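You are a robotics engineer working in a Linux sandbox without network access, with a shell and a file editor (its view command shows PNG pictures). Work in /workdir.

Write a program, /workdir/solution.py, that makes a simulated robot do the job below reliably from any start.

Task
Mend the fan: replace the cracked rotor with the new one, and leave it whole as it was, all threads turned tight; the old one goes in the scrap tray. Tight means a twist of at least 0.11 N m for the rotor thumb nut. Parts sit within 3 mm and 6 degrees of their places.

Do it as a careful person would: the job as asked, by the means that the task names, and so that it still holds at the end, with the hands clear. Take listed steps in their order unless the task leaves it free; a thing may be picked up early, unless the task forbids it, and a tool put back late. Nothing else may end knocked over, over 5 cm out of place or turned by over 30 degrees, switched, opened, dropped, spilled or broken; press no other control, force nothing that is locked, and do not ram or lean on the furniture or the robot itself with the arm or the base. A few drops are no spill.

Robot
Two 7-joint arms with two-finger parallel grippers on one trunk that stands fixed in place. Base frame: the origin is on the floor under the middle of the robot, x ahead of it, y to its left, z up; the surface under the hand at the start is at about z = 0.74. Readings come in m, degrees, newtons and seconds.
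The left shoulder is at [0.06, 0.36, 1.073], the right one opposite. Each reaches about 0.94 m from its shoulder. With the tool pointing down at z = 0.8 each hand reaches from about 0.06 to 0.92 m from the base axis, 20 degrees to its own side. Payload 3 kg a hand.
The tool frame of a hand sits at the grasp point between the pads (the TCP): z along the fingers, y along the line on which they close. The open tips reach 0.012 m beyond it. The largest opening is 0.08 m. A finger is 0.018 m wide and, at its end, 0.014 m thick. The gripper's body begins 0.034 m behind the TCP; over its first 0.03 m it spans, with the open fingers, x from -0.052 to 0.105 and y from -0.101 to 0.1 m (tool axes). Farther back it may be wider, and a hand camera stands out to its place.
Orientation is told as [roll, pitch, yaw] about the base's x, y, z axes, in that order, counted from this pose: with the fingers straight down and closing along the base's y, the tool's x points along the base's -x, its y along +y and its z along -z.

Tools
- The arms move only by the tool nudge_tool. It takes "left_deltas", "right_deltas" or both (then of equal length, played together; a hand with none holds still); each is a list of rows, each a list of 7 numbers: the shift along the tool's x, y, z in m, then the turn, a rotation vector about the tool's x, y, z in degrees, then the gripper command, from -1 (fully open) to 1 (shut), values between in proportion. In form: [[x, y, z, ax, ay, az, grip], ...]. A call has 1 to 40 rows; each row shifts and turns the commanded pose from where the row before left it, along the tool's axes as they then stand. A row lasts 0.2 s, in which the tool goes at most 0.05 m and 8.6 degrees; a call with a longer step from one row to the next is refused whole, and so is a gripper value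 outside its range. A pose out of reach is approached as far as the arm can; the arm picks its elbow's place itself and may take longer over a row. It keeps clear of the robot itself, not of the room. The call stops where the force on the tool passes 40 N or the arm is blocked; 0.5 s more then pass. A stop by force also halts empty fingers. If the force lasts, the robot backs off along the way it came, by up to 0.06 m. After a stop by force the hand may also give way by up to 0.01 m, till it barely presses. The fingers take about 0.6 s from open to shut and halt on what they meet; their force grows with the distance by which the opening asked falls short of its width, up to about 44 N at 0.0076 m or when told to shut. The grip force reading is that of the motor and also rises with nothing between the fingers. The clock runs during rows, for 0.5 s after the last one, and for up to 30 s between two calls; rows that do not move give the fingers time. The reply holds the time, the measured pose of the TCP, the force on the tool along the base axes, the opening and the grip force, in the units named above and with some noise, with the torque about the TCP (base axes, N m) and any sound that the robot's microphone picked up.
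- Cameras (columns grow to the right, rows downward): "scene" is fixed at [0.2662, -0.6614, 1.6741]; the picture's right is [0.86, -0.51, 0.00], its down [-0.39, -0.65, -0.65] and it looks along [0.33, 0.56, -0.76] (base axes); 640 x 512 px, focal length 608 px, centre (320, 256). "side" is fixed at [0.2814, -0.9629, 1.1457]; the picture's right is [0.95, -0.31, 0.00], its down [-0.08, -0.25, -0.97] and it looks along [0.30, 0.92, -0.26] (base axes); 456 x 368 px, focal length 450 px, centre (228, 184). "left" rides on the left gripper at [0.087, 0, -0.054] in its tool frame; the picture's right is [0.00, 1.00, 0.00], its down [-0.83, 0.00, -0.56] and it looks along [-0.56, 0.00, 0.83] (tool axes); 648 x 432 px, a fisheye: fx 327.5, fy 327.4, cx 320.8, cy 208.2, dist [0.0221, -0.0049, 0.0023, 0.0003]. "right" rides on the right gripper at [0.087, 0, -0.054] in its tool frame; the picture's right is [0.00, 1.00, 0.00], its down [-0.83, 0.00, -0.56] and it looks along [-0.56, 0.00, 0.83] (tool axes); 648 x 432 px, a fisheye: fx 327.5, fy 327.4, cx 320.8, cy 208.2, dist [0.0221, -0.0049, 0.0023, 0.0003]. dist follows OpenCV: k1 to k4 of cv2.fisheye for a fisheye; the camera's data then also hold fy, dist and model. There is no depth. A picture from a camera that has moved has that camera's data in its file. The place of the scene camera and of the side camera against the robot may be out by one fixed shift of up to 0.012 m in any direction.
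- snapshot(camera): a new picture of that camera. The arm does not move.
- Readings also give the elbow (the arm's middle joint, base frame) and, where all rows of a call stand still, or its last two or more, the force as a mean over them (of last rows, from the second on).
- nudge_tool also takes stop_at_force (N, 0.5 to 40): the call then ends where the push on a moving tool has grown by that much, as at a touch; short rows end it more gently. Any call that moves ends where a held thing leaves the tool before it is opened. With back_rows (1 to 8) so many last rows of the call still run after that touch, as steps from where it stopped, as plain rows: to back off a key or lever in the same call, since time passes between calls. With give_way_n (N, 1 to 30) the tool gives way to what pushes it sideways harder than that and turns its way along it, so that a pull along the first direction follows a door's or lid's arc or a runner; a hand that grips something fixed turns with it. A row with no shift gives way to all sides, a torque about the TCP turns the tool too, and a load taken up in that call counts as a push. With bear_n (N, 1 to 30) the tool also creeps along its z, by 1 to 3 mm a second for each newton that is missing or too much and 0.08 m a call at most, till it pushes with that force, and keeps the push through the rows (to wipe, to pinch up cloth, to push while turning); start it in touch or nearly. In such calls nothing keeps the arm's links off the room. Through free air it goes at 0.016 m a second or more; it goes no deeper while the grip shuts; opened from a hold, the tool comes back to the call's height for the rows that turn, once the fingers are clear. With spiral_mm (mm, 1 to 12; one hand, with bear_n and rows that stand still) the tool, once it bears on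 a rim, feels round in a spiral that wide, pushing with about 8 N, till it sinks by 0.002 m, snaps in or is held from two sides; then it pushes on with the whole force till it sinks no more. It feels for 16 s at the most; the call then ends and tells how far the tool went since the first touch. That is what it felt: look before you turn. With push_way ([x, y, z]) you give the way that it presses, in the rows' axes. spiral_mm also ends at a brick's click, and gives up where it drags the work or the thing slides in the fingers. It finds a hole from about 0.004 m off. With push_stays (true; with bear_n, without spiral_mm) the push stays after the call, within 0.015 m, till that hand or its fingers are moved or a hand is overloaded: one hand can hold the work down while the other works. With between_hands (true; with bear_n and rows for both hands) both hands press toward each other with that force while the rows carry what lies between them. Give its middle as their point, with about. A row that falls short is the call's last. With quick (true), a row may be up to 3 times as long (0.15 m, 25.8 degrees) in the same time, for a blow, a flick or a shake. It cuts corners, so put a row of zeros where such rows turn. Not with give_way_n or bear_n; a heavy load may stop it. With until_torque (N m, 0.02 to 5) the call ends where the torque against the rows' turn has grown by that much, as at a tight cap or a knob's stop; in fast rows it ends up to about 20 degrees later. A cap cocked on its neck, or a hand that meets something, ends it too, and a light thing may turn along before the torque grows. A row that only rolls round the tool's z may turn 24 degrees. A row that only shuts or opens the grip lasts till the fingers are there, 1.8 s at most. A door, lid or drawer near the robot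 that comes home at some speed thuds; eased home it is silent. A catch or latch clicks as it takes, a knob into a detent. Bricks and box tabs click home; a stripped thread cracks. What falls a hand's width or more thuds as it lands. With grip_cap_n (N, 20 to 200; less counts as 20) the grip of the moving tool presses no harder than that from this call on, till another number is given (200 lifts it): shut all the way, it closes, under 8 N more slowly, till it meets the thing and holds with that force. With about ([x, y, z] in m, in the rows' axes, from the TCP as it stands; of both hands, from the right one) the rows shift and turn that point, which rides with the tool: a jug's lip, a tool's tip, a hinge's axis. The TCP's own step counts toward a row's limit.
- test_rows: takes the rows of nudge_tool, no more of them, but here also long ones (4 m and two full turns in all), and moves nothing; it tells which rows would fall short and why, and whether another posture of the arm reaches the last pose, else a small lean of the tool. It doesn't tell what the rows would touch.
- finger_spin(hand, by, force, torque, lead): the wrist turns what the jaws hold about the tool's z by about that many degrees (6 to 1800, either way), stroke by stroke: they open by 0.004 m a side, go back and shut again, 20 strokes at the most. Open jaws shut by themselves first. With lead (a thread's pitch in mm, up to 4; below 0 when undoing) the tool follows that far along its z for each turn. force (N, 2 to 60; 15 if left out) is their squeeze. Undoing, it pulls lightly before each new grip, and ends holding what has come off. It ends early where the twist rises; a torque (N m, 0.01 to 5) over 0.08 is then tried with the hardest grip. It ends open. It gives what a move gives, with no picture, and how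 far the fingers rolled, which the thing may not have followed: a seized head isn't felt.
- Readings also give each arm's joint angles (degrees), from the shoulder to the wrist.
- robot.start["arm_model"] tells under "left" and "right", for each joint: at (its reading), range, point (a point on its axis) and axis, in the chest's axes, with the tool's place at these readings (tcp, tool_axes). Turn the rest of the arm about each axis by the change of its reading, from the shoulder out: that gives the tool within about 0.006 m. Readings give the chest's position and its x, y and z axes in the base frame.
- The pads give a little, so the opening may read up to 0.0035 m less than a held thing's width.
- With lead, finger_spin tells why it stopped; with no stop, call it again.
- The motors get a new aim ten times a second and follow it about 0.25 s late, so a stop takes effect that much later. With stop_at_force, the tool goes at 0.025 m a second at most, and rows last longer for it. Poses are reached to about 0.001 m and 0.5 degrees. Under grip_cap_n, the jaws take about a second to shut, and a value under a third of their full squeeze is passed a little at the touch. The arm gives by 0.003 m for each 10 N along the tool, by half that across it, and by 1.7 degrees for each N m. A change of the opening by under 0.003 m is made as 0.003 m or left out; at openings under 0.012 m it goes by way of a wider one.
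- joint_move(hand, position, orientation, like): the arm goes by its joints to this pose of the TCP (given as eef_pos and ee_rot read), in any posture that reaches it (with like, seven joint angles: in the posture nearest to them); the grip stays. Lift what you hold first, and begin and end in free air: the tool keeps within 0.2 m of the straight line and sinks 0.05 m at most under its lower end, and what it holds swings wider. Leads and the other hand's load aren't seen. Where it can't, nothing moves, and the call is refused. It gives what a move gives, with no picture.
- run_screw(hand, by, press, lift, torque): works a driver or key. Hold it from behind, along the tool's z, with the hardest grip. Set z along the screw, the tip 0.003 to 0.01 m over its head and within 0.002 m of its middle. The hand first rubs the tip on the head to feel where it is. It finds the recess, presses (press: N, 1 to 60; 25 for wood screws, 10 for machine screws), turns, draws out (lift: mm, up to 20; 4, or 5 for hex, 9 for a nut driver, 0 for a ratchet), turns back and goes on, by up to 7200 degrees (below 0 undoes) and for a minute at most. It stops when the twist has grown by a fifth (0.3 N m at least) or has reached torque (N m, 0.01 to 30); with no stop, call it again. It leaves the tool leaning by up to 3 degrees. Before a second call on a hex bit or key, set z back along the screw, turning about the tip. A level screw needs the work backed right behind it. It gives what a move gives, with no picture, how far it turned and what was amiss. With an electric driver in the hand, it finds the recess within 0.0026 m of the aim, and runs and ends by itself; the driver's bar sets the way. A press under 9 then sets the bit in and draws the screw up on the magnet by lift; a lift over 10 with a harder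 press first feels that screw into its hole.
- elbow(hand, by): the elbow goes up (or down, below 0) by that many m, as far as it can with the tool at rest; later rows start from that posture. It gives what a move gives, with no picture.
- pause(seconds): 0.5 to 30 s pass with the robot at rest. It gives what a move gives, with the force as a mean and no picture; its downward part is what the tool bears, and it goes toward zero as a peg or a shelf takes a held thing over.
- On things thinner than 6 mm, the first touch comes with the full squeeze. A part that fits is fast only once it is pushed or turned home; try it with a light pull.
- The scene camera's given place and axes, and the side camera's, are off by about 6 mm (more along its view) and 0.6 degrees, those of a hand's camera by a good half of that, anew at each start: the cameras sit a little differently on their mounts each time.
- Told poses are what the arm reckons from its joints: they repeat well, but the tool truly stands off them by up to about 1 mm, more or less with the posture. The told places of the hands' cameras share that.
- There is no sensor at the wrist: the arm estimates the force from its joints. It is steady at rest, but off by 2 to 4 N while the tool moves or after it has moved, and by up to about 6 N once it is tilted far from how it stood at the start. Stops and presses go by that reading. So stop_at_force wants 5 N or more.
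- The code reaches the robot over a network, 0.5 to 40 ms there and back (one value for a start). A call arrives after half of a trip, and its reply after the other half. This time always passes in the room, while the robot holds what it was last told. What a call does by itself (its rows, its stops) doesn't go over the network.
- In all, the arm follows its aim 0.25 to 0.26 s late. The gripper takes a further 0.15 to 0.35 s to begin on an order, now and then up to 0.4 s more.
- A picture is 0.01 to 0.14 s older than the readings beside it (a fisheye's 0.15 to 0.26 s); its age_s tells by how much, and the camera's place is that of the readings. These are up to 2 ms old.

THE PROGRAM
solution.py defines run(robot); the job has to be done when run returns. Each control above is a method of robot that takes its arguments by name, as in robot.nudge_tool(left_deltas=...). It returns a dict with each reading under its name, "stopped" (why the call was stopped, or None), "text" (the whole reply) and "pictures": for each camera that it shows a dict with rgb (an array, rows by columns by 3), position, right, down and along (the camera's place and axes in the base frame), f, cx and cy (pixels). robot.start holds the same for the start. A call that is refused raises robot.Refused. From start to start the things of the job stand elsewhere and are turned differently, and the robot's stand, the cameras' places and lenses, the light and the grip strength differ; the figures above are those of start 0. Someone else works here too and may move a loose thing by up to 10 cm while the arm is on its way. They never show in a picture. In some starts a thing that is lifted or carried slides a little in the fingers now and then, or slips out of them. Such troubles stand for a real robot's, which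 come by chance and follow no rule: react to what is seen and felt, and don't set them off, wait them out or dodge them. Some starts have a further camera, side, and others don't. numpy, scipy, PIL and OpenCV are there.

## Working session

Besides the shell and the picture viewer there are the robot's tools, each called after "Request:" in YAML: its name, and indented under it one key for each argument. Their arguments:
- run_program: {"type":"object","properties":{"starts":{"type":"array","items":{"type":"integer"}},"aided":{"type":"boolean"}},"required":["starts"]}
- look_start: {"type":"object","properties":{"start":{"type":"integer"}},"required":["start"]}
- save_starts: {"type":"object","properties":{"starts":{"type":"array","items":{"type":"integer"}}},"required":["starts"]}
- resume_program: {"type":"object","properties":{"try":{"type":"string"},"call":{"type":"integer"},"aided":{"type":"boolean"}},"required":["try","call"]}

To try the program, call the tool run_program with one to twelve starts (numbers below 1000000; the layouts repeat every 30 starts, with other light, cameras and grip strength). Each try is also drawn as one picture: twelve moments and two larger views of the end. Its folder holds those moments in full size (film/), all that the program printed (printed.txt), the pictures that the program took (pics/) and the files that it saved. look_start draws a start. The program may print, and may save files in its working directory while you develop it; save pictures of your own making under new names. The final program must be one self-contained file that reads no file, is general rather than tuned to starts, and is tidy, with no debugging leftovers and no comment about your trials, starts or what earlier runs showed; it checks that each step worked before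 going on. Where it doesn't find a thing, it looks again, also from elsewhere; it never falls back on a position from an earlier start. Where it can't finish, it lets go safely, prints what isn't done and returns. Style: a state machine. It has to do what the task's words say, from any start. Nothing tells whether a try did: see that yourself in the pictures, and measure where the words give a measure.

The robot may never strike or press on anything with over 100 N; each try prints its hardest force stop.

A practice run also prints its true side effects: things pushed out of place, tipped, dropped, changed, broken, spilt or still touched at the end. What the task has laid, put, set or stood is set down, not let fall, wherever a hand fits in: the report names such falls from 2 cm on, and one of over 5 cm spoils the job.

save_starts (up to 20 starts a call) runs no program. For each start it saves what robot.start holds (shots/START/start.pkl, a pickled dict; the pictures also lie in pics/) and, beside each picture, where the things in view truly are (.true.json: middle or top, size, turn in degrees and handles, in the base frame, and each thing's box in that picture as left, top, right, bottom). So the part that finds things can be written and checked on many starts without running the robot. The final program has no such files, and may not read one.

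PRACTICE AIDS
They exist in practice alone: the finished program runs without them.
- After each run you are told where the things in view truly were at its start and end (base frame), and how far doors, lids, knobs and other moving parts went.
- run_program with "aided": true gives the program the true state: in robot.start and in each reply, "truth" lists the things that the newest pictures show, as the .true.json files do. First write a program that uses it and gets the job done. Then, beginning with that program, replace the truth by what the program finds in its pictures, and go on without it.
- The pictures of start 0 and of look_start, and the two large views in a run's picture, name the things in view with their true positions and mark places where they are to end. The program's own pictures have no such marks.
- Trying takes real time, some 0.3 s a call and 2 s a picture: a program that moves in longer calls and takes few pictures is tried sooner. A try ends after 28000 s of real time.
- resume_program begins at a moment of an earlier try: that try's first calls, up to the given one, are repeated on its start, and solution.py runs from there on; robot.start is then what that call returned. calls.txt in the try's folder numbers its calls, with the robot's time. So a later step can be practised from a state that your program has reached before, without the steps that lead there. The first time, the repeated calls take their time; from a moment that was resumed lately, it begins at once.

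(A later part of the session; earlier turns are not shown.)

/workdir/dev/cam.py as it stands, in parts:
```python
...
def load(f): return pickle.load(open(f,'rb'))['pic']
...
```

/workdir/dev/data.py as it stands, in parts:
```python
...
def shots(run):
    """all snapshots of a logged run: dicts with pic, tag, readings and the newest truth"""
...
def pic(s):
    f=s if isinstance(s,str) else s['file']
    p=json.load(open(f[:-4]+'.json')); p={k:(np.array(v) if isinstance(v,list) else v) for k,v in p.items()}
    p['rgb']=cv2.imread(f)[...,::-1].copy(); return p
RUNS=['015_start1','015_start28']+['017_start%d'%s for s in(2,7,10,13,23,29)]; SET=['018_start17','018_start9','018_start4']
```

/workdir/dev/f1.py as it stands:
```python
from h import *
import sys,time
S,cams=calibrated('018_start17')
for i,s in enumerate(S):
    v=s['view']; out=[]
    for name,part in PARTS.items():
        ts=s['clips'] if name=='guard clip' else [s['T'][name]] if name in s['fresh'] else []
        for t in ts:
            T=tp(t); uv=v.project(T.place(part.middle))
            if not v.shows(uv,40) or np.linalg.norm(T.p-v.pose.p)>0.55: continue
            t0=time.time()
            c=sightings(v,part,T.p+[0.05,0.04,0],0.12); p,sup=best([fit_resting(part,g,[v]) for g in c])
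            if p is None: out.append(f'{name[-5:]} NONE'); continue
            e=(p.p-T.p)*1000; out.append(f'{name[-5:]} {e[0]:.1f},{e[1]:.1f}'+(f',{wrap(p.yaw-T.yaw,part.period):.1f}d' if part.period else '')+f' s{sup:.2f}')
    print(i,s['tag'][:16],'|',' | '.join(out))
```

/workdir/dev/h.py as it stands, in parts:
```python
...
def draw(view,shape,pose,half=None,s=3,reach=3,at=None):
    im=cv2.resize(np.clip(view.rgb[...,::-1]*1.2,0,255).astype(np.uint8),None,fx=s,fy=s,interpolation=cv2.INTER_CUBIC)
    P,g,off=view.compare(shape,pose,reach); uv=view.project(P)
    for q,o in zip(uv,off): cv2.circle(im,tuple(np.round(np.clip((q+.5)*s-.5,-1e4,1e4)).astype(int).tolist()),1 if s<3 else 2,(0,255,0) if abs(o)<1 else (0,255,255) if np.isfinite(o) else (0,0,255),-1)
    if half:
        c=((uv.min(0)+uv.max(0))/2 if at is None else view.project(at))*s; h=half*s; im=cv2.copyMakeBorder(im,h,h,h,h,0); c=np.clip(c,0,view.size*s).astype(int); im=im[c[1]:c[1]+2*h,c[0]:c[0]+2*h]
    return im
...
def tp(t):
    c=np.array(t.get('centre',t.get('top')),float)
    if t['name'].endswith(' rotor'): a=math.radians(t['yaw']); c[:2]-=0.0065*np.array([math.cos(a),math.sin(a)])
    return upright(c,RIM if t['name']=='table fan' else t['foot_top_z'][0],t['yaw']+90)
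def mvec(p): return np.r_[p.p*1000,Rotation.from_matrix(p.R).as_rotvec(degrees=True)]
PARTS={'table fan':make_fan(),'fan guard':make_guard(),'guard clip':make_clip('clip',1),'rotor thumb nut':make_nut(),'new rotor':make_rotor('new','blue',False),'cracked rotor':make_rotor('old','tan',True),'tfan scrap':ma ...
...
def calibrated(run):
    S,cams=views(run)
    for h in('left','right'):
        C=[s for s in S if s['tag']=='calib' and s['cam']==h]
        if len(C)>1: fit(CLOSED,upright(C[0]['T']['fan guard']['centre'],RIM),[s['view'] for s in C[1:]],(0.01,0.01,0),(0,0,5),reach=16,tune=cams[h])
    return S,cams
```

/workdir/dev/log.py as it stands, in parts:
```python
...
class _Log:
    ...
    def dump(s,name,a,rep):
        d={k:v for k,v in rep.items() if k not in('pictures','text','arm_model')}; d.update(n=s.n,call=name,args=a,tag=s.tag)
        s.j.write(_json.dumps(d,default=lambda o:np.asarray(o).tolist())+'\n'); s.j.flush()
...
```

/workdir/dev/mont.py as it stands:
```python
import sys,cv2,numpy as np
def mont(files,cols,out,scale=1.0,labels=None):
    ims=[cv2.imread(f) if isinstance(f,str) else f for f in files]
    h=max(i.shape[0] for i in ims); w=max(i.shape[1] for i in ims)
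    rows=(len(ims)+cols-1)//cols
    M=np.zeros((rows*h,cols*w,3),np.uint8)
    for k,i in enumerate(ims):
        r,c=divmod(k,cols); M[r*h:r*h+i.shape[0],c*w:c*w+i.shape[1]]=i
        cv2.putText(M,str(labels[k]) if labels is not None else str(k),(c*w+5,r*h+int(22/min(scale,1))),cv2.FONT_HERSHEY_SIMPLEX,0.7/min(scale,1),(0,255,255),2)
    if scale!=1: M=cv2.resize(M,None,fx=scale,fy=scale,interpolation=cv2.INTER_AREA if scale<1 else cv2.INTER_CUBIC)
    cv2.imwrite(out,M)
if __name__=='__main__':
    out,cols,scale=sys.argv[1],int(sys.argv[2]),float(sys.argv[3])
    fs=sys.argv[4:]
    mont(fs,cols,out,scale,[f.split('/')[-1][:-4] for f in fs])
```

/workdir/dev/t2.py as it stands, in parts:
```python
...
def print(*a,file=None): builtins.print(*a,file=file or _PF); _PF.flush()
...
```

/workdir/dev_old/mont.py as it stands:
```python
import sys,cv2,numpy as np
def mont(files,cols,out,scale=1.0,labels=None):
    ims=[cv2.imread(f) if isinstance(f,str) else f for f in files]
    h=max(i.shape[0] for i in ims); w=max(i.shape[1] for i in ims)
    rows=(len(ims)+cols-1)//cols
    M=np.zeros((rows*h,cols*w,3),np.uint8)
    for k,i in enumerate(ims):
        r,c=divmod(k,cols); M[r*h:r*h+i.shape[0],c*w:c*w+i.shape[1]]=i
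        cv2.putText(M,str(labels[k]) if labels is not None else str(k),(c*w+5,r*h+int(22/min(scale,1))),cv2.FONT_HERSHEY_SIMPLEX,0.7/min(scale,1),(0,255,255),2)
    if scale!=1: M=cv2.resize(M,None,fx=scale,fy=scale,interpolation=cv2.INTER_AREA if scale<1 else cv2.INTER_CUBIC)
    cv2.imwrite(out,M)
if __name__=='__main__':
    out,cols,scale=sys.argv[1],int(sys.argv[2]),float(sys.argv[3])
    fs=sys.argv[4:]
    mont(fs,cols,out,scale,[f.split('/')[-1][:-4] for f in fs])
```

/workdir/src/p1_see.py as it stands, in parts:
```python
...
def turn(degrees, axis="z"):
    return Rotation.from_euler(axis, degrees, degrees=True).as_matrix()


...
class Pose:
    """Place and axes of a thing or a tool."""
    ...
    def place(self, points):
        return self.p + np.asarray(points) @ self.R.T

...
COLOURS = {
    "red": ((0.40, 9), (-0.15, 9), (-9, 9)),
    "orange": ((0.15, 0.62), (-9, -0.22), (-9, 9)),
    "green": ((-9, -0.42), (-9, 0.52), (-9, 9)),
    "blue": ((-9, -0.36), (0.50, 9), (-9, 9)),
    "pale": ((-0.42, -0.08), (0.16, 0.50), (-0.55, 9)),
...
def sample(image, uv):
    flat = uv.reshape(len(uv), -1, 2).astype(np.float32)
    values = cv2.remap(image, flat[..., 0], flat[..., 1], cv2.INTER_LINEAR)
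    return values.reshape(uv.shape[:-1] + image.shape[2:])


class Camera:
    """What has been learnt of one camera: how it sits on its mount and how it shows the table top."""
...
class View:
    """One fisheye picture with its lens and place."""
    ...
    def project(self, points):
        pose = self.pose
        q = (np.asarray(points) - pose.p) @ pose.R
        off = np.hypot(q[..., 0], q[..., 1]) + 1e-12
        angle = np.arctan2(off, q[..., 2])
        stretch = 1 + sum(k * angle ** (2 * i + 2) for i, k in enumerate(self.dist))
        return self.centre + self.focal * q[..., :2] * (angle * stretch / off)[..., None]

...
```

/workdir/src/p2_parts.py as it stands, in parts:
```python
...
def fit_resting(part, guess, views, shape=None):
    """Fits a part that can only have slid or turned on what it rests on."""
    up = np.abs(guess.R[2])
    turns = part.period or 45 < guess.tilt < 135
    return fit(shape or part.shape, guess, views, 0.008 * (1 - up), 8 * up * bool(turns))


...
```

```bash
cd /workdir/dev; python -c "
from h import *
S=shots('018_start17'); print(S[0]['T']['tfan scrap'],S[0]['T']['table fan'])"; sed -i "s/else t\['foot_top_z'\]\[0\],t\['yaw'\]+90)/else t.get('foot_top_z',[TABLE])[0],t.get('yaw',0)+90)/" h.py; time python f1.py
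```

```text
{'name': 'tfan scrap', 'top': [0.444, -0.275, 0.744], 'size': [0.194, 0.194], 'yaw': -84.0} {'name': 'table fan', 'centre': [0.46, 0.0, 0.823], 'size': [0.26, 0.208, 0.166], 'yaw': -90.0, 'tilt': 0, 'foot_top_z': [0.74, 0.906]}
0 survey | e fan 2.0,5.7,-42.5d s0.16 |  clip 0.1,-0.9 s1.00 | rotor 0.0,-1.3,0.1d s0.28 | scrap -0.2,-1.0,0.7d s0.69
1 survey |  clip 1.4,0.4 s0.98 | rotor 1.1,-0.4,-0.1d s0.78
2 calib | e fan -0.7,-1.2,-8.5d s0.20 | guard 0.1,-0.8,-9.9d s0.34 |  clip -0.7,-1.2 s1.00 |  clip 0.0,-0.5 s0.97 | b nut NONE | rotor -1.3,-1.2,-0.2d s0.74 | rotor -0.0,-1.5,-0.0d s0.33 | scrap -0.4,2.2,0.5d s0.52
3 calib | e fan 0.6,-0.5,0.2d s0.23 | guard 0.6,-0.3,0.2d s0.38 |  clip -0.1,-1.1 s0.70 | b nut NONE | rotor -0.7,-2.0,-0.0d s0.34 | rotor 0.6,-1.0,0.3d s0.28
4 calib | e fan -0.6,-0.6,-11.5d s0.17 | guard 0.5,-0.4,-9.9d s0.33 |  clip -0.5,-0.6 s0.98 |  clip 0.4,-0.1 s0.90 | b nut NONE | rotor -1.1,-0.4,-0.1d s0.66 | rotor 0.3,-0.9,0.1d s0.37 | scrap 0.5,-1.0,0.4d s0.34
5 calib | e fan 0.5,-0.7,6.8d s0.15 | guard 0.6,-0.7,8.5d s0.31 |  clip 1.1,-1.6 s0.70 | b nut NONE | rotor 0.5,-1.1,0.2d s0.26 | scrap -0.2,1.8,0.7d s0.25
6 calib | e fan 0.6,-1.0,9.3d s0.19 | guard 0.4,-0.5,-10.3d s0.31 |  clip 0.8,-0.6 s0.67 | b nut NONE | rotor 0.5,-1.1,-0.1d s0.27 | scrap 2.0,-9.0,0.7d s0.30
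7 survey |  clip 0.2,-0.9 s1.00 | rotor -0.1,-1.6,-0.0d s0.25 | scrap 0.2,-1.0,0.6d s0.76
8 calib | e fan 0.9,-0.8,-8.5d s0.21 | guard 0.8,-0.6,-9.4d s0.31 |  clip 0.0,-0.7 s1.00 |  clip 1.0,-0.5 s0.92 | b nut NONE | rotor -0.4,-0.9,0.0d s0.72 | rotor 0.8,-1.2,0.1d s0.31 | scrap 1.0,1.8,0.6d s0.42
9 calib | e fan 0.7,-0.5,0.3d s0.23 | guard 0.7,-0.4,0.2d s0.38 |  clip 0.2,-0.9 s0.65 | b nut NONE | rotor 0.1,-1.1,0.1d s0.35 | rotor 0.8,-0.9,0.3d s0.31
10 calib | e fan 0.9,-0.4,-14.8d s0.21 | guard 1.1,-0.3,-9.7d s0.32 |  clip 0.2,-0.4 s1.00 |  clip 1.0,-0.1 s0.97 | b nut NONE | rotor -0.1,-0.5,0.0d s0.64 | rotor 0.9,-0.8,0.1d s0.33 | scrap 0.3,-1.8,3.5d s0.24
11 calib | e fan 2.6,-6.9,4.8d s0.10 | guard 0.9,-0.6,-8.5d s0.30 |  clip 1.0,-1.1 s0.62 | b nut NONE | rotor 0.7,-1.1,0.1d s0.27 | scrap 0.3,1.4,0.6d s0.21
12 calib | e fan 1.0,-0.3,0.0d s0.23 | guard 0.7,-0.3,0.3d s0.36 |  clip 0.7,-1.1 s0.83 | b nut NONE | rotor 0.6,-0.3,-0.1d s0.52 | rotor 1.0,-1.1,0.2d s0.25
13 knob | e fan 0.4,-0.7,-25.8d s0.17 | guard 0.3,-0.6,11.0d s0.34 |  clip 0.5,-0.6 s0.78 | b nut NONE | rotor 0.3,-1.0,0.2d s0.33 | scrap 0.7,0.6,1.0d s0.38
14 clip on pin | e fan 0.9,-0.5,72.6d s0.14 | guard 0.3,0.0,-27.0d s0.14 |  clip 1.0,-0.9 s1.00 | rotor 1.1,-0.7,0.3d s0.19
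15 clip gripped |  clip 1.0,-1.1 s0.57
16 clip pulled | e fan 1.1,-0.9,0.0d s0.22 | guard 0.7,-0.7,-0.0d s0.17 |  clip 0.9,-1.3 s0.58 | rotor NONE
17 clip over spot |  clip -0.0,-1.1 s0.52 | scrap 44.5,5.4,1.9d s0.24
18 clip set down |  clip 0.5,-1.2 s1.00 | scrap 6.3,-42.3,2.6d s0.22
19 knob | e fan 1.2,-0.7,-1.8d s0.21 | guard 0.7,-0.1,1.6d s0.35 |  clip 1.1,-1.0 s0.87 | b nut NONE | rotor 0.6,-0.5,0.4d s0.42 | rotor 1.3,-0.2,0.2d s0.29
20 clip on pin | e fan 1.0,-8.1,-79.5d s0.18 | guard 28.1,15.6,-86.3d s0.14 |  clip 0.1,-0.5 s0.92 | rotor 0.3,31.5,16.2d s0.07 | scrap 145.7,57.7,25.8d s0.14
21 clip gripped |  clip 0.5,-0.2 s0.48
22 clip pulled | e fan 1.4,-8.0,-77.3d s0.14 | guard 0.6,-2.7,-76.7d s0.11 |  clip 0.8,-0.1 s0.55 | rotor NONE | scrap 161.3,9.6,2.1d s0.10
23 clip over spot |  clip 1.1,0.4 s0.47 | rotor 1.8,0.3,-0.3d s0.42
24 clip set down |  clip 1.0,0.7 s0.97 | rotor 1.7,0.2,-0.3d s0.38
25 guard on fan | e fan 0.1,-0.2,0.4d s0.17 | guard -0.8,-0.7,0.3d s0.38 | b nut NONE | rotor -1.0,-1.2,-0.2d s0.70 | rotor 0.4,-1.2,0.4d s0.32 | scrap -0.1,4.0,0.2d s0.40
26 orbit unclipped | e fan 0.1,-0.7,0.2d s0.24 | guard 0.2,-0.5,0.6d s0.40 | b nut NONE | rotor -0.6,-0.6,-0.1d s0.69 | rotor 0.5,-1.2,0.4d s0.33 | scrap 0.3,2.9,0.4d s0.38
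27 orbit unclipped | e fan 0.3,-0.6,0.5d s0.25 | guard -0.1,-0.5,0.4d s0.44 |  clip -0.6,-2.2 s1.00 | b nut NONE | rotor -0.9,-2.1,0.1d s0.39 | rotor 0.3,-1.3,0.7d s0.27
28 orbit unclipped | e fan 0.4,-0.6,-0.8d s0.20 | guard 0.3,-0.5,0.4d s0.37 | b nut NONE | rotor 0.6,-1.1,0.4d s0.31 | scrap 0.2,2.2,0.5d s0.30
29 orbit unclipped | e fan 0.7,-0.8,22.4d s0.17 | guard 0.2,-0.4,22.5d s0.31 | b nut NONE | rotor 0.7,-1.2,0.1d s0.24 | scrap 3.5,-20.3,-0.3d s0.15
30 guard gripped | e fan 0.6,-0.5,0.6d s0.16 | guard 0.3,-0.9,0.6d s0.28 | b nut 0.7,-0.7 s0.27 | rotor -0.8,-0.5,0.0d s0.61 | rotor 0.3,-1.0,0.2d s0.35 | scrap 1.2,-5.0,-0.0d s0.26
31 guard lifted | e fan 0.2,-0.6,0.2d s0.29 | guard 0.7,-0.4,0.4d s0.40 | b nut 0.3,-0.4 s0.50 | rotor -0.6,-0.4,-0.1d s0.58 | rotor 0.4,-0.9,0.2d s0.40 | scrap 0.3,3.3,0.3d s0.37
32 fan guard over s | guard 1.4,-0.3,0.9d s0.28
33 fan guard set do | guard 0.7,-0.3,-0.4d s0.55
34 orbit guard | guard 0.9,-0.5,-0.3d s0.62
35 orbit guard | guard 0.9,-0.6,-0.5d s0.64
36 orbit guard | guard 1.2,-0.6,-0.3d s0.61
37 nut on fan | e fan 0.6,-0.6,0.6d s0.42 | guard 0.4,0.1,-1.0d s0.41 | b nut 0.1,-0.7 s0.85 | rotor -0.8,-0.6,-0.1d s0.65 | rotor 0.2,-1.1,0.3d s0.50 | scrap 0.9,-6.2,-0.1d s0.28
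38 orbit nut on | e fan 0.4,-0.4,0.3d s0.56 | guard 2.0,0.5,-1.6d s0.39 | b nut 1.0,-0.7 s0.78 | rotor -0.5,-0.0,-0.0d s0.67 | rotor 0.6,-1.0,0.4d s0.52 | scrap 1.3,-5.6,0.3d s0.35
39 orbit nut on | e fan 0.5,-0.4,0.4d s0.48 | guard 0.7,-0.7,-0.9d s0.44 |  clip -0.3,-1.8 s1.00 | b nut 0.6,-0.5 s0.90 | rotor -0.5,-1.9,-0.3d s0.45 | rotor 0.4,-1.2,0.5d s0.53
40 orbit nut on | e fan 0.6,-0.7,-7.3d s0.31 | guard 2.0,0.6,-0.6d s0.57 | b nut 0.1,-0.6 s0.73 | rotor 0.4,-1.1,0.4d s0.50 | scrap -22.6,-18.7,-29.2d s0.14
41 orbit nut on | e fan 0.5,-0.9,-9.9d s0.29 | b nut 0.3,-0.7 s0.63 | rotor 0.5,-1.1,0.3d s0.39 | scrap 0.6,3.2,0.2d s0.25
42 nut off | e fan 0.7,-0.4,0.5d s0.41 | guard 2.1,0.9,50.2d s0.28 | b nut 1.3,-0.7 s0.33 | rotor 0.6,-0.8,0.4d s0.47
43 rotor thumb nut  |  clip 0.5,0.6 s1.00 | b nut 1.6,0.6 s0.35
44 rotor thumb nut  |  clip 0.5,0.7 s1.00 | b nut 1.2,0.6 s0.92
45 old rotor | e fan 0.2,-0.2,0.4d s0.39 | guard 1.2,0.6,-0.3d s0.28 | rotor -0.7,-0.6,0.1d s0.60 | rotor 0.6,-0.3,0.3d s0.49 | scrap 1.5,-5.9,0.7d s0.20
46 old gripped | e fan 0.5,-0.2,0.5d s0.39 | guard -14.1,-60.3,32.2d s0.14 | rotor 0.3,-0.1,0.1d s0.39
47 old lifted | e fan 0.7,-0.3,0.7d s0.31 | guard 2.0,0.4,87.8d s0.26 | rotor -0.7,-0.8,0.1d s0.62 | rotor 0.3,-0.4,0.1d s0.42 | scrap 1.6,-5.6,0.5d s0.23
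48 tray | rotor 0.9,-0.7,-0.1d s0.23 | scrap 0.5,-0.3,0.9d s0.30
49 orbit tray | rotor 1.3,-0.0,-0.3d s0.24 | scrap 0.8,-0.6,0.6d s0.31
50 orbit tray |  clip 1.7,-0.9 s0.95 | rotor 1.1,-0.6,-0.1d s0.26 | scrap 0.6,-0.9,0.5d s0.28
51 orbit tray | e fan -0.1,-0.9,31.6d s0.26 | rotor 0.7,0.1,-0.4d s0.30 | scrap 0.4,-0.3,0.5d s0.38
52 cracked rotor ov | rotor 1.4,0.2,0.3d s0.30 | scrap -2.5,16.9,1.6d s0.07
53 cracked rotor se | rotor 0.8,-0.6,0.5d s0.58 | scrap 0.7,-1.1,0.8d s0.34
54 bare shaft | e fan 0.1,-0.3,0.5d s0.47 | guard 0.1,0.1,-0.7d s0.40 | rotor -1.1,-0.2,0.1d s0.66 | rotor 0.8,0.0,0.6d s0.32 | scrap 0.7,-5.0,0.2d s0.31
55 orbit bare | e fan 0.4,-0.3,0.4d s0.56 | guard 1.7,0.6,1.4d s0.31 | rotor -0.6,-0.3,-0.1d s0.66 | rotor 1.2,-0.2,0.5d s0.39 | scrap 1.2,-5.0,0.2d s0.32
56 orbit bare | e fan 0.3,-0.3,0.4d s0.51 | guard 1.0,0.0,-1.1d s0.46 |  clip -0.7,-1.4 s1.00 | b nut -0.1,-1.0 s1.00 | rotor -0.8,-1.6,-0.5d s0.46
57 orbit bare | e fan 0.8,-0.3,-7.3d s0.36 | guard 2.0,0.8,-0.6d s0.56 | rotor 0.9,0.4,0.1d s0.10 | scrap 58.9,62.6,31.9d s0.17
58 orbit bare | e fan 0.5,-0.6,0.3d s0.38 | rotor NONE | scrap 2.6,-7.8,-1.2d s0.21
59 orbit rotor | guard 2.3,0.3,-0.6d s0.38 | rotor 0.8,-0.2,-0.2d s0.69
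60 orbit rotor | guard 2.5,0.5,13.1d s0.29 |  clip 1.2,-0.9 s1.00 | rotor 0.8,-0.2,-0.2d s0.66
61 orbit rotor |  clip 1.2,-1.0 s0.95 | rotor 0.5,-0.2,-0.1d s0.73
62 orbit rotor | rotor 1.0,-0.0,-0.2d s0.70
63 orbit rotor | guard 4.6,-2.4,-0.2d s0.26 | rotor 1.1,-0.1,-0.2d s0.72
64 orbit rotor | guard 5.3,-2.5,0.3d s0.31 | b nut 2.3,0.7 s0.62 | rotor 0.8,0.1,-0.2d s0.67
65 new rotor far | guard 1.6,0.4,-0.5d s0.46 | rotor 0.9,-0.1,-0.1d s0.79
66 new rotor near | rotor 0.4,0.2,-0.2d s0.68
67 new rotor grippe | rotor 0.6,0.4,-0.2d s0.55
68 new rotor lifted | guard 2.0,0.4,-0.8d s0.30 | rotor 0.8,-0.0,-0.3d s0.41
69 new rotor over f | e fan 0.4,-0.3,0.5d s0.41 | guard 0.5,4.3,84.8d s0.10 | rotor 0.5,-0.7,-0.5d s0.26 | rotor 0.9,-0.2,0.5d s0.31 | scrap 1.1,-5.9,0.2d s0.33
70 new rotor aimed | e fan 0.4,-0.1,0.3d s0.41 | guard 1.4,0.9,86.5d s0.16 | rotor 0.8,-1.0,-0.5d s0.26 | rotor 1.1,0.0,0.5d s0.33 | scrap 1.1,-5.1,0.1d s0.26
71 rotor fitted | e fan 0.5,-0.4,0.4d s0.51 | guard 0.8,0.1,-0.5d s0.40 | rotor 0.6,-0.6,0.5d s0.66 | rotor 1.1,-0.1,0.5d s0.34 | scrap 1.2,-6.6,0.1d s0.28
72 rotor thumb nut  | e fan 0.6,-0.0,79.7d s0.16 |  clip 0.1,-0.2 s1.00 | b nut 1.2,0.1 s0.83 | rotor 1.5,0.2,0.0d s0.50
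73 rotor thumb nut  |  clip 0.5,0.5 s1.00 | b nut 1.1,0.3 s0.83
74 rotor thumb nut  | b nut 1.5,0.6 s0.42
75 rotor thumb nut  |  clip 0.6,0.5 s1.00 | b nut 1.7,0.3 s0.47
76 rotor thumb nut  | e fan 0.4,-0.4,0.5d s0.42 | guard 0.8,0.2,71.3d s0.42 | b nut -0.2,-0.7 s0.22 | rotor 0.4,-0.5,0.6d s0.60 | scrap 0.9,-6.0,0.1d s0.30
77 rotor thumb nut  | e fan 0.6,-0.3,0.4d s0.38 | guard 1.5,0.9,56.1d s0.29 | b nut 1.4,-0.5 s0.25 | rotor 0.6,-0.4,0.5d s0.53
78 spun | e fan 0.5,-0.3,0.4d s0.46 | guard 13.4,5.7,47.7d s0.18 | b nut 0.4,-0.4 s0.27 | rotor 0.6,-0.5,0.5d s0.47
79 spun | e fan 0.5,-0.1,0.4d s0.46 | guard 0.8,0.2,-1.1d s0.28 | b nut 0.2,-0.2 s0.27 | rotor 0.8,-0.3,0.6d s0.48
80 spun | e fan 0.5,-0.2,0.4d s0.46 | guard 0.5,0.1,-0.5d s0.27 | b nut 0.8,-0.5 s0.15 | rotor 0.8,-0.4,0.5d s0.46
81 tighten | e fan 0.5,-0.1,0.4d s0.48 | guard 39.8,52.8,46.2d s0.14 | b nut 1.0,-0.6 s0.30 | rotor 0.7,-1.1,0.5d s0.47
82 tighten | e fan 0.6,-0.3,0.4d s0.49 | guard 37.9,-71.2,61.5d s0.13 | b nut 1.0,0.0 s0.25 | rotor 0.8,-1.2,0.5d s0.46
83 tighten | e fan 0.2,-1.3,0.0d s0.40 | guard 34.0,30.7,44.5d s0.11 | b nut 0.7,-0.9 s0.18 | rotor 0.4,-1.1,0.2d s0.46
84 tighten | e fan 0.1,-1.2,-0.0d s0.40 | guard 39.9,18.7,45.0d s0.14 | b nut 0.5,-3.2 s0.17 | rotor 0.2,-1.0,0.2d s0.44
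85 tighten | e fan 0.4,-1.0,-0.0d s0.44 | guard -44.0,111.1,51.6d s0.12 | b nut 0.7,-3.6 s0.17 | rotor 0.6,-0.9,0.2d s0.46
86 tighten | e fan 0.9,-0.9,0.0d s0.46 | guard 1.2,0.6,40.3d s0.24 | b nut 1.2,-0.8 s0.17 | rotor 0.5,-1.0,0.3d s0.50
87 nut fitted | e fan 0.7,-1.1,0.1d s0.57 | guard 0.7,-0.0,0.2d s0.40 | b nut 0.7,-1.4 s0.35 | rotor 0.2,-1.1,0.3d s0.60 | rotor 1.1,-0.5,0.6d s0.26 | scrap -2.3,25.5,0.2d s0.21
88 fan guard far | guard 0.7,-0.9,-0.3d s0.66
89 fan guard near | guard 1.0,-0.4,-0.5d s0.61
90 fan guard grippe | guard 1.1,-0.7,-0.3d s0.53
91 fan guard lifted | guard 0.2,-0.9,-0.3d s0.54
92 fan guard over f | e fan 0.8,-1.0,0.1d s0.42 | guard 1.4,-0.3,-0.2d s0.14 | b nut 0.5,-1.3 s0.22 | rotor 0.2,-1.1,0.4d s0.41 | rotor 1.3,-0.7,0.7d s0.23 | scrap 0.1,1.9,0.6d s0.38
93 fan guard aimed | e fan 0.8,-1.1,0.0d s0.31 | guard 1.4,-0.6,-0.2d s0.15 | b nut 2.8,-3.6 s0.17 | rotor 0.2,-1.1,0.3d s0.36 | rotor 1.2,-0.4,0.8d s0.23 | scrap 98.7,35.4,24.5d s0.21
94 guard fitted | e fan 0.8,-1.1,0.1d s0.24 | guard -0.2,-1.3,-0.0d s0.48 | b nut NONE | rotor 0.3,-1.0,0.4d s0.45 | rotor 1.1,-0.3,0.8d s0.30 | scrap -0.2,2.8,0.3d s0.40
95 clip far |  clip 0.6,-1.2 s1.00 | rotor 0.3,-0.4,0.6d s0.74 | scrap -2.1,-3.0,0.7d s0.72
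96 clip near |  clip 0.3,-1.1 s0.97 | rotor 0.7,-0.1,0.4d s0.32 | scrap -13.7,-19.8,26.4d s0.05
97 clip gripped |  clip 0.2,-1.0 s0.48
98 clip lifted |  clip -0.3,-0.2 s0.53 | rotor 0.9,0.1,0.6d s0.40 | scrap 156.5,-19.8,10.6d s0.01
99 knob | e fan 0.7,-1.3,-0.1d s0.19 | guard 0.0,-1.3,-0.2d s0.36 | b nut NONE | rotor 0.3,-1.0,0.2d s0.43 | rotor NONE | scrap 0.8,0.3,1.1d s0.45
100 clip over pin | e fan 0.3,-0.2,0.1d s0.21 | guard 0.9,-0.7,0.0d s0.21 |  clip 0.8,-1.7 s0.67 | b nut 0.2,1.2 s0.10 | rotor -5.0,-7.6,7.3d s0.05
101 clip aimed | e fan 0.1,-0.3,0.1d s0.19 | guard 0.9,-0.4,0.0d s0.12 |  clip 0.5,-2.1 s0.57 | rotor 61.2,-17.8,-48.7d s0.07
102 clip fitted | e fan 0.6,-0.4,78.6d s0.16 | guard 1.3,-0.7,27.5d s0.13 |  clip 1.4,-1.6 s0.95 | rotor -2.4,-5.3,3.8d s0.10
103 clip far |  clip 0.9,0.1 s0.98
104 clip near |  clip 0.5,0.1 s0.97
105 clip gripped |  clip 0.1,-0.1 s0.55
106 clip lifted |  clip -0.8,-0.2 s0.58
107 knob | e fan 0.6,-0.2,-1.7d s0.17 | guard 1.2,-0.5,-1.0d s0.39 |  clip NONE | b nut NONE | rotor 1.3,-0.3,0.3d s0.39
108 clip over pin | e fan 123.2,99.6,84.9d s0.11 | guard 0.6,-1.4,-78.7d s0.15 |  clip 0.7,-0.5 s0.53 | b nut 0.5,-9.1 s0.13 | rotor NONE | rotor NONE | scrap 107.8,-65.8,24.7d s0.15
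109 clip aimed | e fan 0.5,-1.5,-73.2d s0.16 | guard 0.7,-1.0,-69.0d s0.13 |  clip 0.2,-0.3 s0.52 | rotor -1.0,-3.3,0.9d s0.12 | rotor NONE | scrap 170.7,25.3,35.4d s0.12
110 clip fitted | e fan 37.7,-13.0,-69.6d s0.19 | guard 0.6,-1.3,-73.5d s0.14 |  clip 1.1,0.0 s0.92 | rotor 0.7,-2.0,0.2d s0.27 | rotor NONE | scrap 128.5,76.5,27.6d s0.12
real	0m52.707s
user	0m51.555s
sys	0m1.092s
```

```bash
cd /workdir/dev; cat > f2.py <<'EOF'
from h import *
S,cams=calibrated('018_start17')
ims=[]
for i in(73,74,76,78,81,87):
    s=S[i]; v=s['view']; part=PARTS['rotor thumb nut']; T=tp(s['T']['rotor thumb nut']); T.p+=[0.0005,-0.0005,0]
    im=draw(v,part.shape,T,70,s=3); ims.append(im)
    uv=v.project(T.place([[0,0,0.0195],[-0.008,0,0.0195],[0.008,0,0.0195],[-0.014,0,0.01]])); print(i,(sample(v.tint,uv)-v.camera.wood).round(2).tolist())
for i in(7,48,95,38):
    s=S[i]; v=s['view']; part=PARTS['tfan scrap']; T=tp(s['T']['tfan scrap'])
    ims.append(cv2.resize(draw(v,part.shape,T,140 if i!=48 else 200,s=3),(420,420),interpolation=cv2.INTER_AREA))
for i in(92,93):
    s=S[i]; v=s['view']; part=PARTS['fan guard']; T=tp(s['T']['fan guard'])
    ims.append(cv2.resize(draw(v,part.shape,T,270,s=2),(420,420),interpolation=cv2.INTER_AREA))
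mont(ims,4,'m.png')
EOF
python f2.py
```

```text
73 [[0.3799999952316284, -0.5400000214576721, -0.23999999463558197], [0.3799999952316284, -0.6000000238418579, -0.1899999976158142], [0.36000001430511475, -0.4399999976158142, -0.27000001072883606], [0.4300000071525574, -0.8899999856948853, -0.38999998569488525]]
74 [[0.30000001192092896, -0.25999999046325684, -0.6100000143051147], [0.3499999940395355, -0.41999998688697815, -0.6100000143051147], [0.1899999976158142, -0.019999999552965164, -0.44999998807907104], [0.41999998688697815, -0.8199999928474426, -0.4699999988079071]]
76 [[0.27000001072883606, -0.1599999964237213, -0.6700000166893005], [0.36000001430511475, -0.41999998688697815, -0.6499999761581421], [0.15000000596046448, 0.03999999910593033, -0.44999998807907104], [0.4000000059604645, -0.699999988079071, -0.4300000071525574]]
78 [[0.28999999165534973, -0.25, -0.6200000047683716], [0.3700000047683716, -0.49000000953674316, -0.4699999988079071], [0.18000000715255737, -0.019999999552965164, -0.44999998807907104], [0.4099999964237213, -0.6100000143051147, -0.4000000059604645]]
81 [[0.3100000023841858, -0.27000001072883606, -0.5199999809265137], [0.3700000047683716, -0.4699999988079071, -0.4099999964237213], [0.17000000178813934, -0.0, -0.44999998807907104], [0.38999998569488525, -0.6100000143051147, -0.3100000023841858]]
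87 [[0.3700000047683716, -0.5600000023841858, -0.14000000059604645], [0.3799999952316284, -0.6200000047683716, -0.14000000059604645], [0.3700000047683716, -0.49000000953674316, -0.18000000715255737], [0.4000000059604645, -0.44999998807907104, -0.4300000071525574]]
```

View /workdir/dev/m.png

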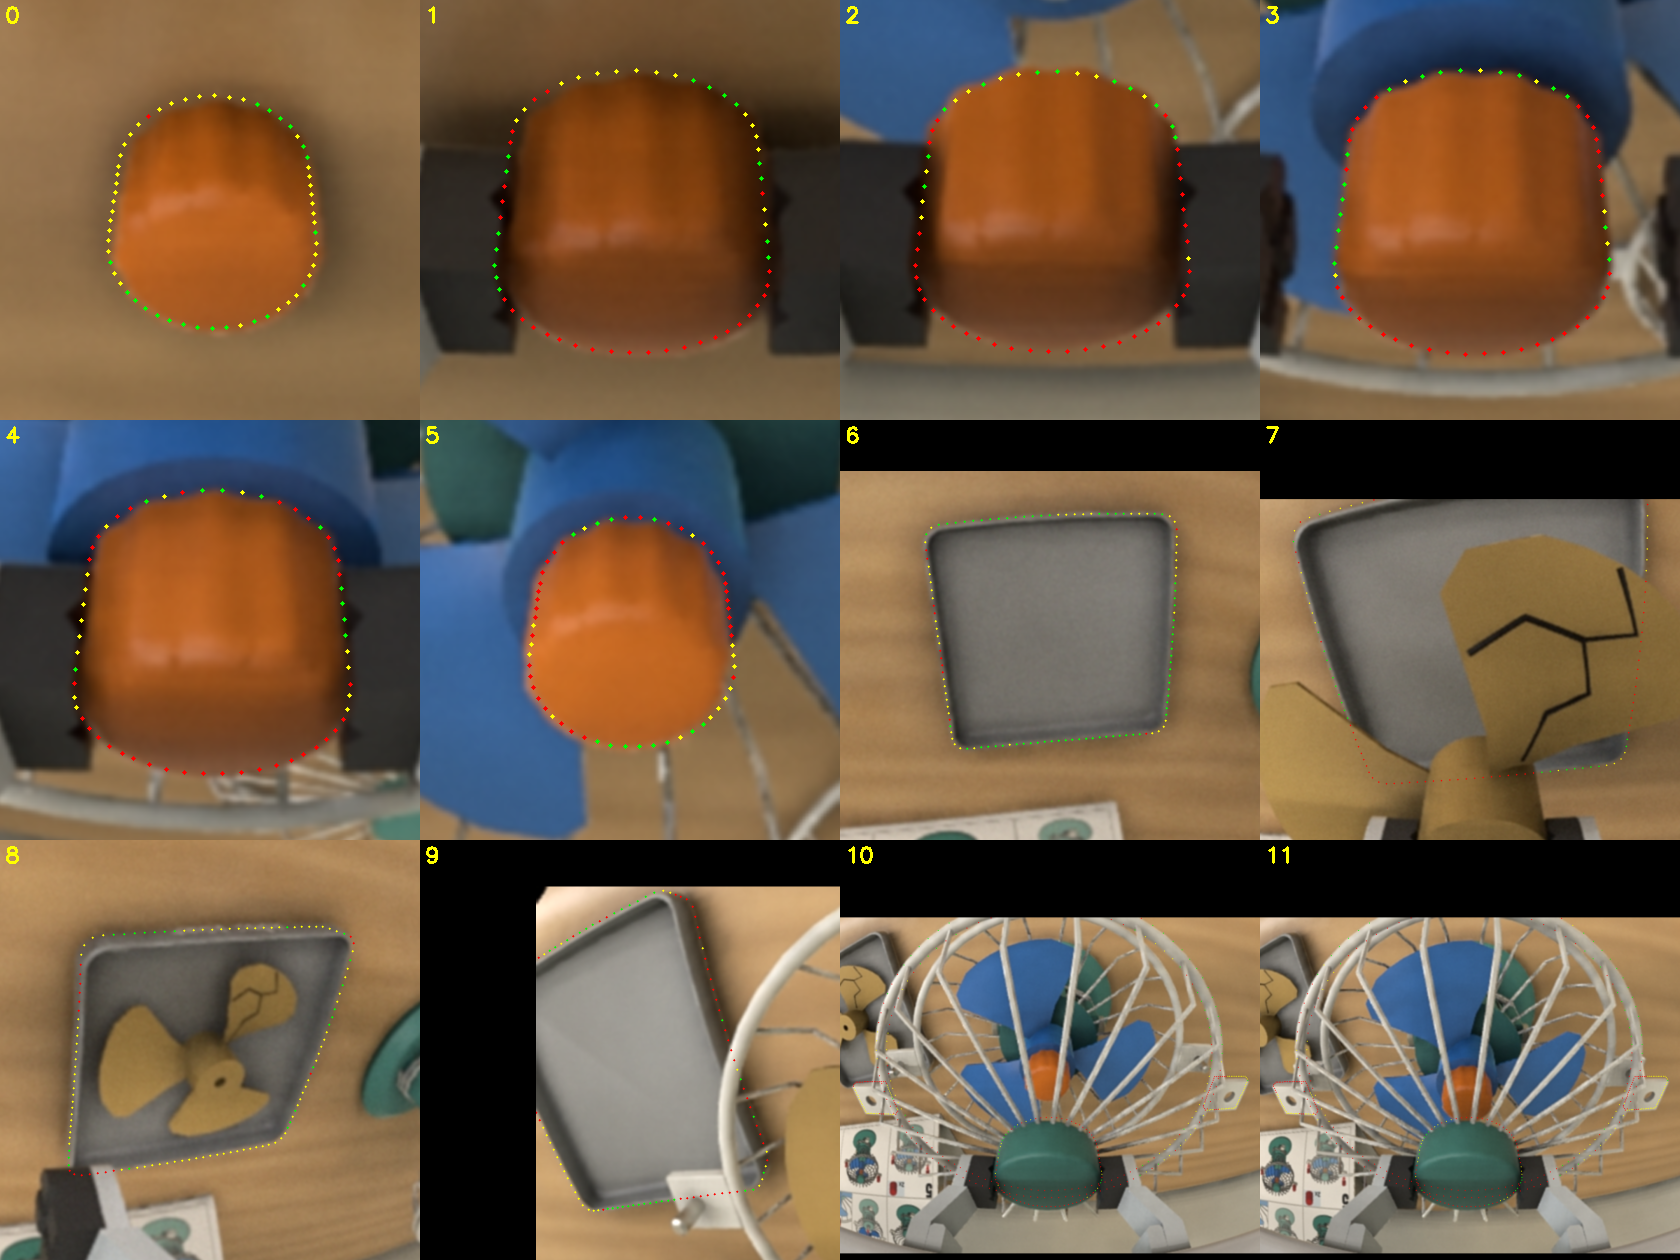

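```bash
cd /workdir/dev; cat > f3.py <<'EOF'
from h import *
import collections
part=PARTS['rotor thumb nut']
D={r:calibrated(r) for r in RUNS+SET[:1]}
for rng in [((0.15,0.62),(-9,-0.22),(-9,9)),((0.15,0.62),(-9,0.1),(-9,9)),((0.12,0.62),(-9,0.1),(-9,9)),((0.18,0.62),(-9,0.1),(-9,9)),((0.15,0.62),(-9,0.0),(-9,9))]:
    COLOURS['orange']=rng; R=collections.defaultdict(list)
    for r,(S,cams) in D.items():
        for s in S:
            if 'nut' not in s['tag'] or 'rotor thumb nut' not in s['fresh']: continue
            v=s['view']; v.masks.clear(); T=tp(s['T']['rotor thumb nut'])
            p,sup=fit_resting(part,T,[v]); R[s['tag'].replace('rotor thumb ','')].append([sup,(p.p-T.p)[0]*1000])
    print(rng[:2]); print('   '+' | '.join(f'{k}: {np.min(x,0)[0]:.2f}/{np.mean(x,0)[0]:.2f} {np.mean(x,0)[1]:+.1f}' for k,x in R.items()))
EOF
python f3.py
```

```text
bash:  3530 Killed                     python f3.py
```

```bash
cd /workdir/dev; free -m | head -2; cat >> h.py <<'EOF'
import pickle
def lazy(run,want=lambda s:True):
    f=f'/tmp/cal_{run}.pkl'
    if not os.path.exists(f):
        S,cams=calibrated(run); pickle.dump({k:(c.mount.p,c.mount.R,c.wood) for k,c in cams.items()},open(f,'wb')); del S
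    cams={}
    for k,(p,R,w) in pickle.load(open(f,'rb')).items(): cams[k]=Camera(); cams[k].mount=Pose(p,R); cams[k].wood=w
    for i,s in enumerate(shots(run)):
        if s['cam'] in cams and want(s):
            s=dict(s,i=i,view=View(pic(s),cams[s['cam']]),hand=Pose(s['rd'][s['cam']+'_eef_pos'],turn(s['rd'][s['cam']+'_ee_rot'],'xyz'))); yield s
EOF
cat > f3.py <<'EOF'
from h import *
import collections
part=PARTS['rotor thumb nut']
G=[((0.15,0.62),(-9,-0.22),(-9,9)),((0.15,0.62),(-9,0.1),(-9,9)),((0.12,0.62),(-9,0.1),(-9,9)),((0.18,0.62),(-9,0.1),(-9,9)),((0.15,0.62),(-9,0.0),(-9,9))]
R=[collections.defaultdict(list) for g in G]
for r in RUNS+SET[:1]:
    for s in lazy(r,lambda s:'nut' in s['tag'] and 'rotor thumb nut' in s['fresh']):
        for k,rng in enumerate(G):
            COLOURS['orange']=rng
            v=s['view']; v.masks.clear(); T=tp(s['T']['rotor thumb nut'])
            p,sup=fit_resting(part,T,[v]); R[k][s['tag'].replace('rotor thumb ','')].append([sup,(p.p-T.p)[0]*1000])
for rng,Q in zip(G,R):
    print(rng[:2]); print('   '+' | '.join(f'{k}: {np.min(x,0)[0]:.2f}/{np.mean(x,0)[0]:.2f} {np.mean(x,0)[1]:+.1f}' for k,x in Q.items()))
EOF
python f3.py
```

```text
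               total        used        free      shared  buff/cache   available
Mem:            3984         267        3819          13          43        3717
((0.15, 0.62), (-9, -0.22))
   nut on fan: 0.48/0.75 +0.3 | nut off: 0.28/0.39 +0.2 | nut over spot: 0.33/0.40 +1.4 | nut set down: 0.73/0.81 +0.1 | nut far: 0.67/0.78 +0.4 | nut near: 0.62/0.76 +0.2 | nut gripped: 0.28/0.36 +0.6 | nut lifted: 0.30/0.39 +0.8 | nut over fan: 0.23/0.29 +0.8 | nut aimed: 0.12/0.26 +0.6 | nut fitted: 0.28/0.36 +0.3 | orbit nut on: 0.62/0.75 +0.5
((0.15, 0.62), (-9, 0.1))
   nut on fan: 0.57/0.80 +0.4 | nut off: 0.42/0.51 +0.1 | nut over spot: 0.35/0.53 +1.4 | nut set down: 0.78/0.86 +0.1 | nut far: 0.65/0.79 +0.4 | nut near: 0.73/0.83 +0.2 | nut gripped: 0.43/0.51 +0.3 | nut lifted: 0.47/0.61 +0.7 | nut over fan: 0.35/0.49 +0.6 | nut aimed: 0.33/0.52 +0.5 | nut fitted: 0.75/0.85 +0.4 | orbit nut on: 0.80/0.87 +0.5
((0.12, 0.62), (-9, 0.1))
   nut on fan: 0.55/0.77 +0.4 | nut off: 0.42/0.57 +0.1 | nut over spot: 0.43/0.57 +1.4 | nut set down: 0.80/0.85 +0.1 | nut far: 0.62/0.76 +0.2 | nut near: 0.73/0.85 +0.3 | nut gripped: 0.38/0.51 +0.3 | nut lifted: 0.53/0.64 +0.7 | nut over fan: 0.43/0.56 +0.7 | nut aimed: 0.37/0.57 +0.6 | nut fitted: 0.75/0.84 +0.4 | orbit nut on: 0.78/0.85 +0.5
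((0.18, 0.62), (-9, 0.1))
   nut on fan: 0.52/0.78 +0.4 | nut off: 0.37/0.47 +0.1 | nut over spot: 0.37/0.48 +1.3 | nut set down: 0.78/0.86 +0.1 | nut far: 0.67/0.81 +0.4 | nut near: 0.73/0.83 +0.2 | nut gripped: 0.35/0.45 +0.4 | nut lifted: 0.38/0.51 +0.6 | nut over fan: 0.33/0.41 +0.7 | nut aimed: 0.27/0.42 +0.5 | nut fitted: 0.75/0.83 +0.4 | orbit nut on: 0.78/0.85 +0.5
((0.15, 0.62), (-9, 0.0))
   nut on fan: 0.57/0.80 +0.4 | nut off: 0.37/0.48 +0.2 | nut over spot: 0.33/0.52 +1.3 | nut set down: 0.78/0.86 +0.1 | nut far: 0.65/0.79 +0.4 | nut near: 0.73/0.83 +0.2 | nut gripped: 0.37/0.46 +0.3 | nut lifted: 0.40/0.55 +0.7 | nut over fan: 0.32/0.43 +0.8 | nut aimed: 0.27/0.45 +0.5 | nut fitted: 0.72/0.76 +0.4 | orbit nut on: 0.75/0.84 +0.5
```

```bash
cd /workdir; sed -i 's/"orange": ((0.15, 0.62), (-9, -0.22), (-9, 9))/"orange": ((0.13, 0.62), (-9, 0.10), (-9, 9))/' src/p1_see.py; python - <<'EOF'
import re,glob
for f in sorted(glob.glob('/workdir/runs/01[578]*/prints.txt')):
    print(f.split('/')[-2]); prev=None
    for l in open(f):
        m=re.match(r'\s*([\d.]+) (.*?)\s+in hand \[(.*?)\] tilt (\d+) yaw (\S+) w (\S+)',l)
        if m:
            o=[float(x) for x in m[3].split()]; key=m[2].split()[0]
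            if 'gripped' in m[2] or 'off' in m[2]: prev=(o,float(m[5]))
            elif prev and (max(abs(a-b) for a,b in zip(o,prev[0]))>1.9 or int(m[4])>1 or abs((float(m[5])-prev[1]+180)%360-180)>2): print('   ',m[1],m[2],prev,'->',o,'tilt',m[4],'yaw',m[5],'w',m[6]); prev=(o,float(m[5]))
        elif 'MOVED' in l or 'LOST' in l or 'caught' in l: print('   ',l.strip())
EOF
```

```text
017_start10
    362.9 rotor thumb nut over spot ([0.4, 0.5, 6.9], 75.0) -> [1.6, 0.3, 9.8] tilt 0 yaw 73 w 0.0262
    648.0 fan guard aimed ([0.7, -0.4, 30.0], -90.0) -> [0.6, 0.5, 32.6] tilt 0 yaw -89 w 0.0421
    caught at 0.9608
    caught 0.9127
017_start13
    394.3 cracked rotor over spot ([0.4, -0.6, 18.6], -90.0) -> [1.0, -0.6, 19.2] tilt 0 yaw -87 w 0.0369
    MOVED late fan guard [-0.058 -0.031  0.   ]
017_start2
    MOVED late fan guard [0.011 0.006 0.   ]
    MOVED late fan guard [0.044 0.027 0.   ]
    caught at 0.957
    caught 0.9132
017_start23
    caught at 0.938
    caught at 0.9565
    MOVED late clip [0.015 0.068 0.   ]
    MOVED late clip [0.002 0.009 0.   ]
017_start29
    130.5 fan guard over spot ([-1.4, 0.4, 29.1], -90.0) -> [-1.5, -0.1, 31.8] tilt 0 yaw -89 w 0.0422
017_start7
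    caught at 0.9381
    caught 0.91
018_start17
    608.5 rotor thumb nut over fan ([0.0, -0.5, 6.1], -90.0) -> [-0.8, 0.6, 6.0] tilt 0 yaw -106 w 0.0264
    MOVED clip [-0.003  0.003]
018_start4
    83.4 clip over spot ([-0.5, 0.1, 5.6], 0.0) -> [-35.3, 310.4, 48.6] tilt 90 yaw 0 w 0.0
    LOST [0.325 0.14  0.749] 90
018_start9
    85.5 clip over spot ([-0.5, -0.1, 6.4], 0.0) -> [-11.0, -9.1, 46.9] tilt 90 yaw 0 w 0.0
    LOST [ 0.461 -0.409  0.749] 90
```

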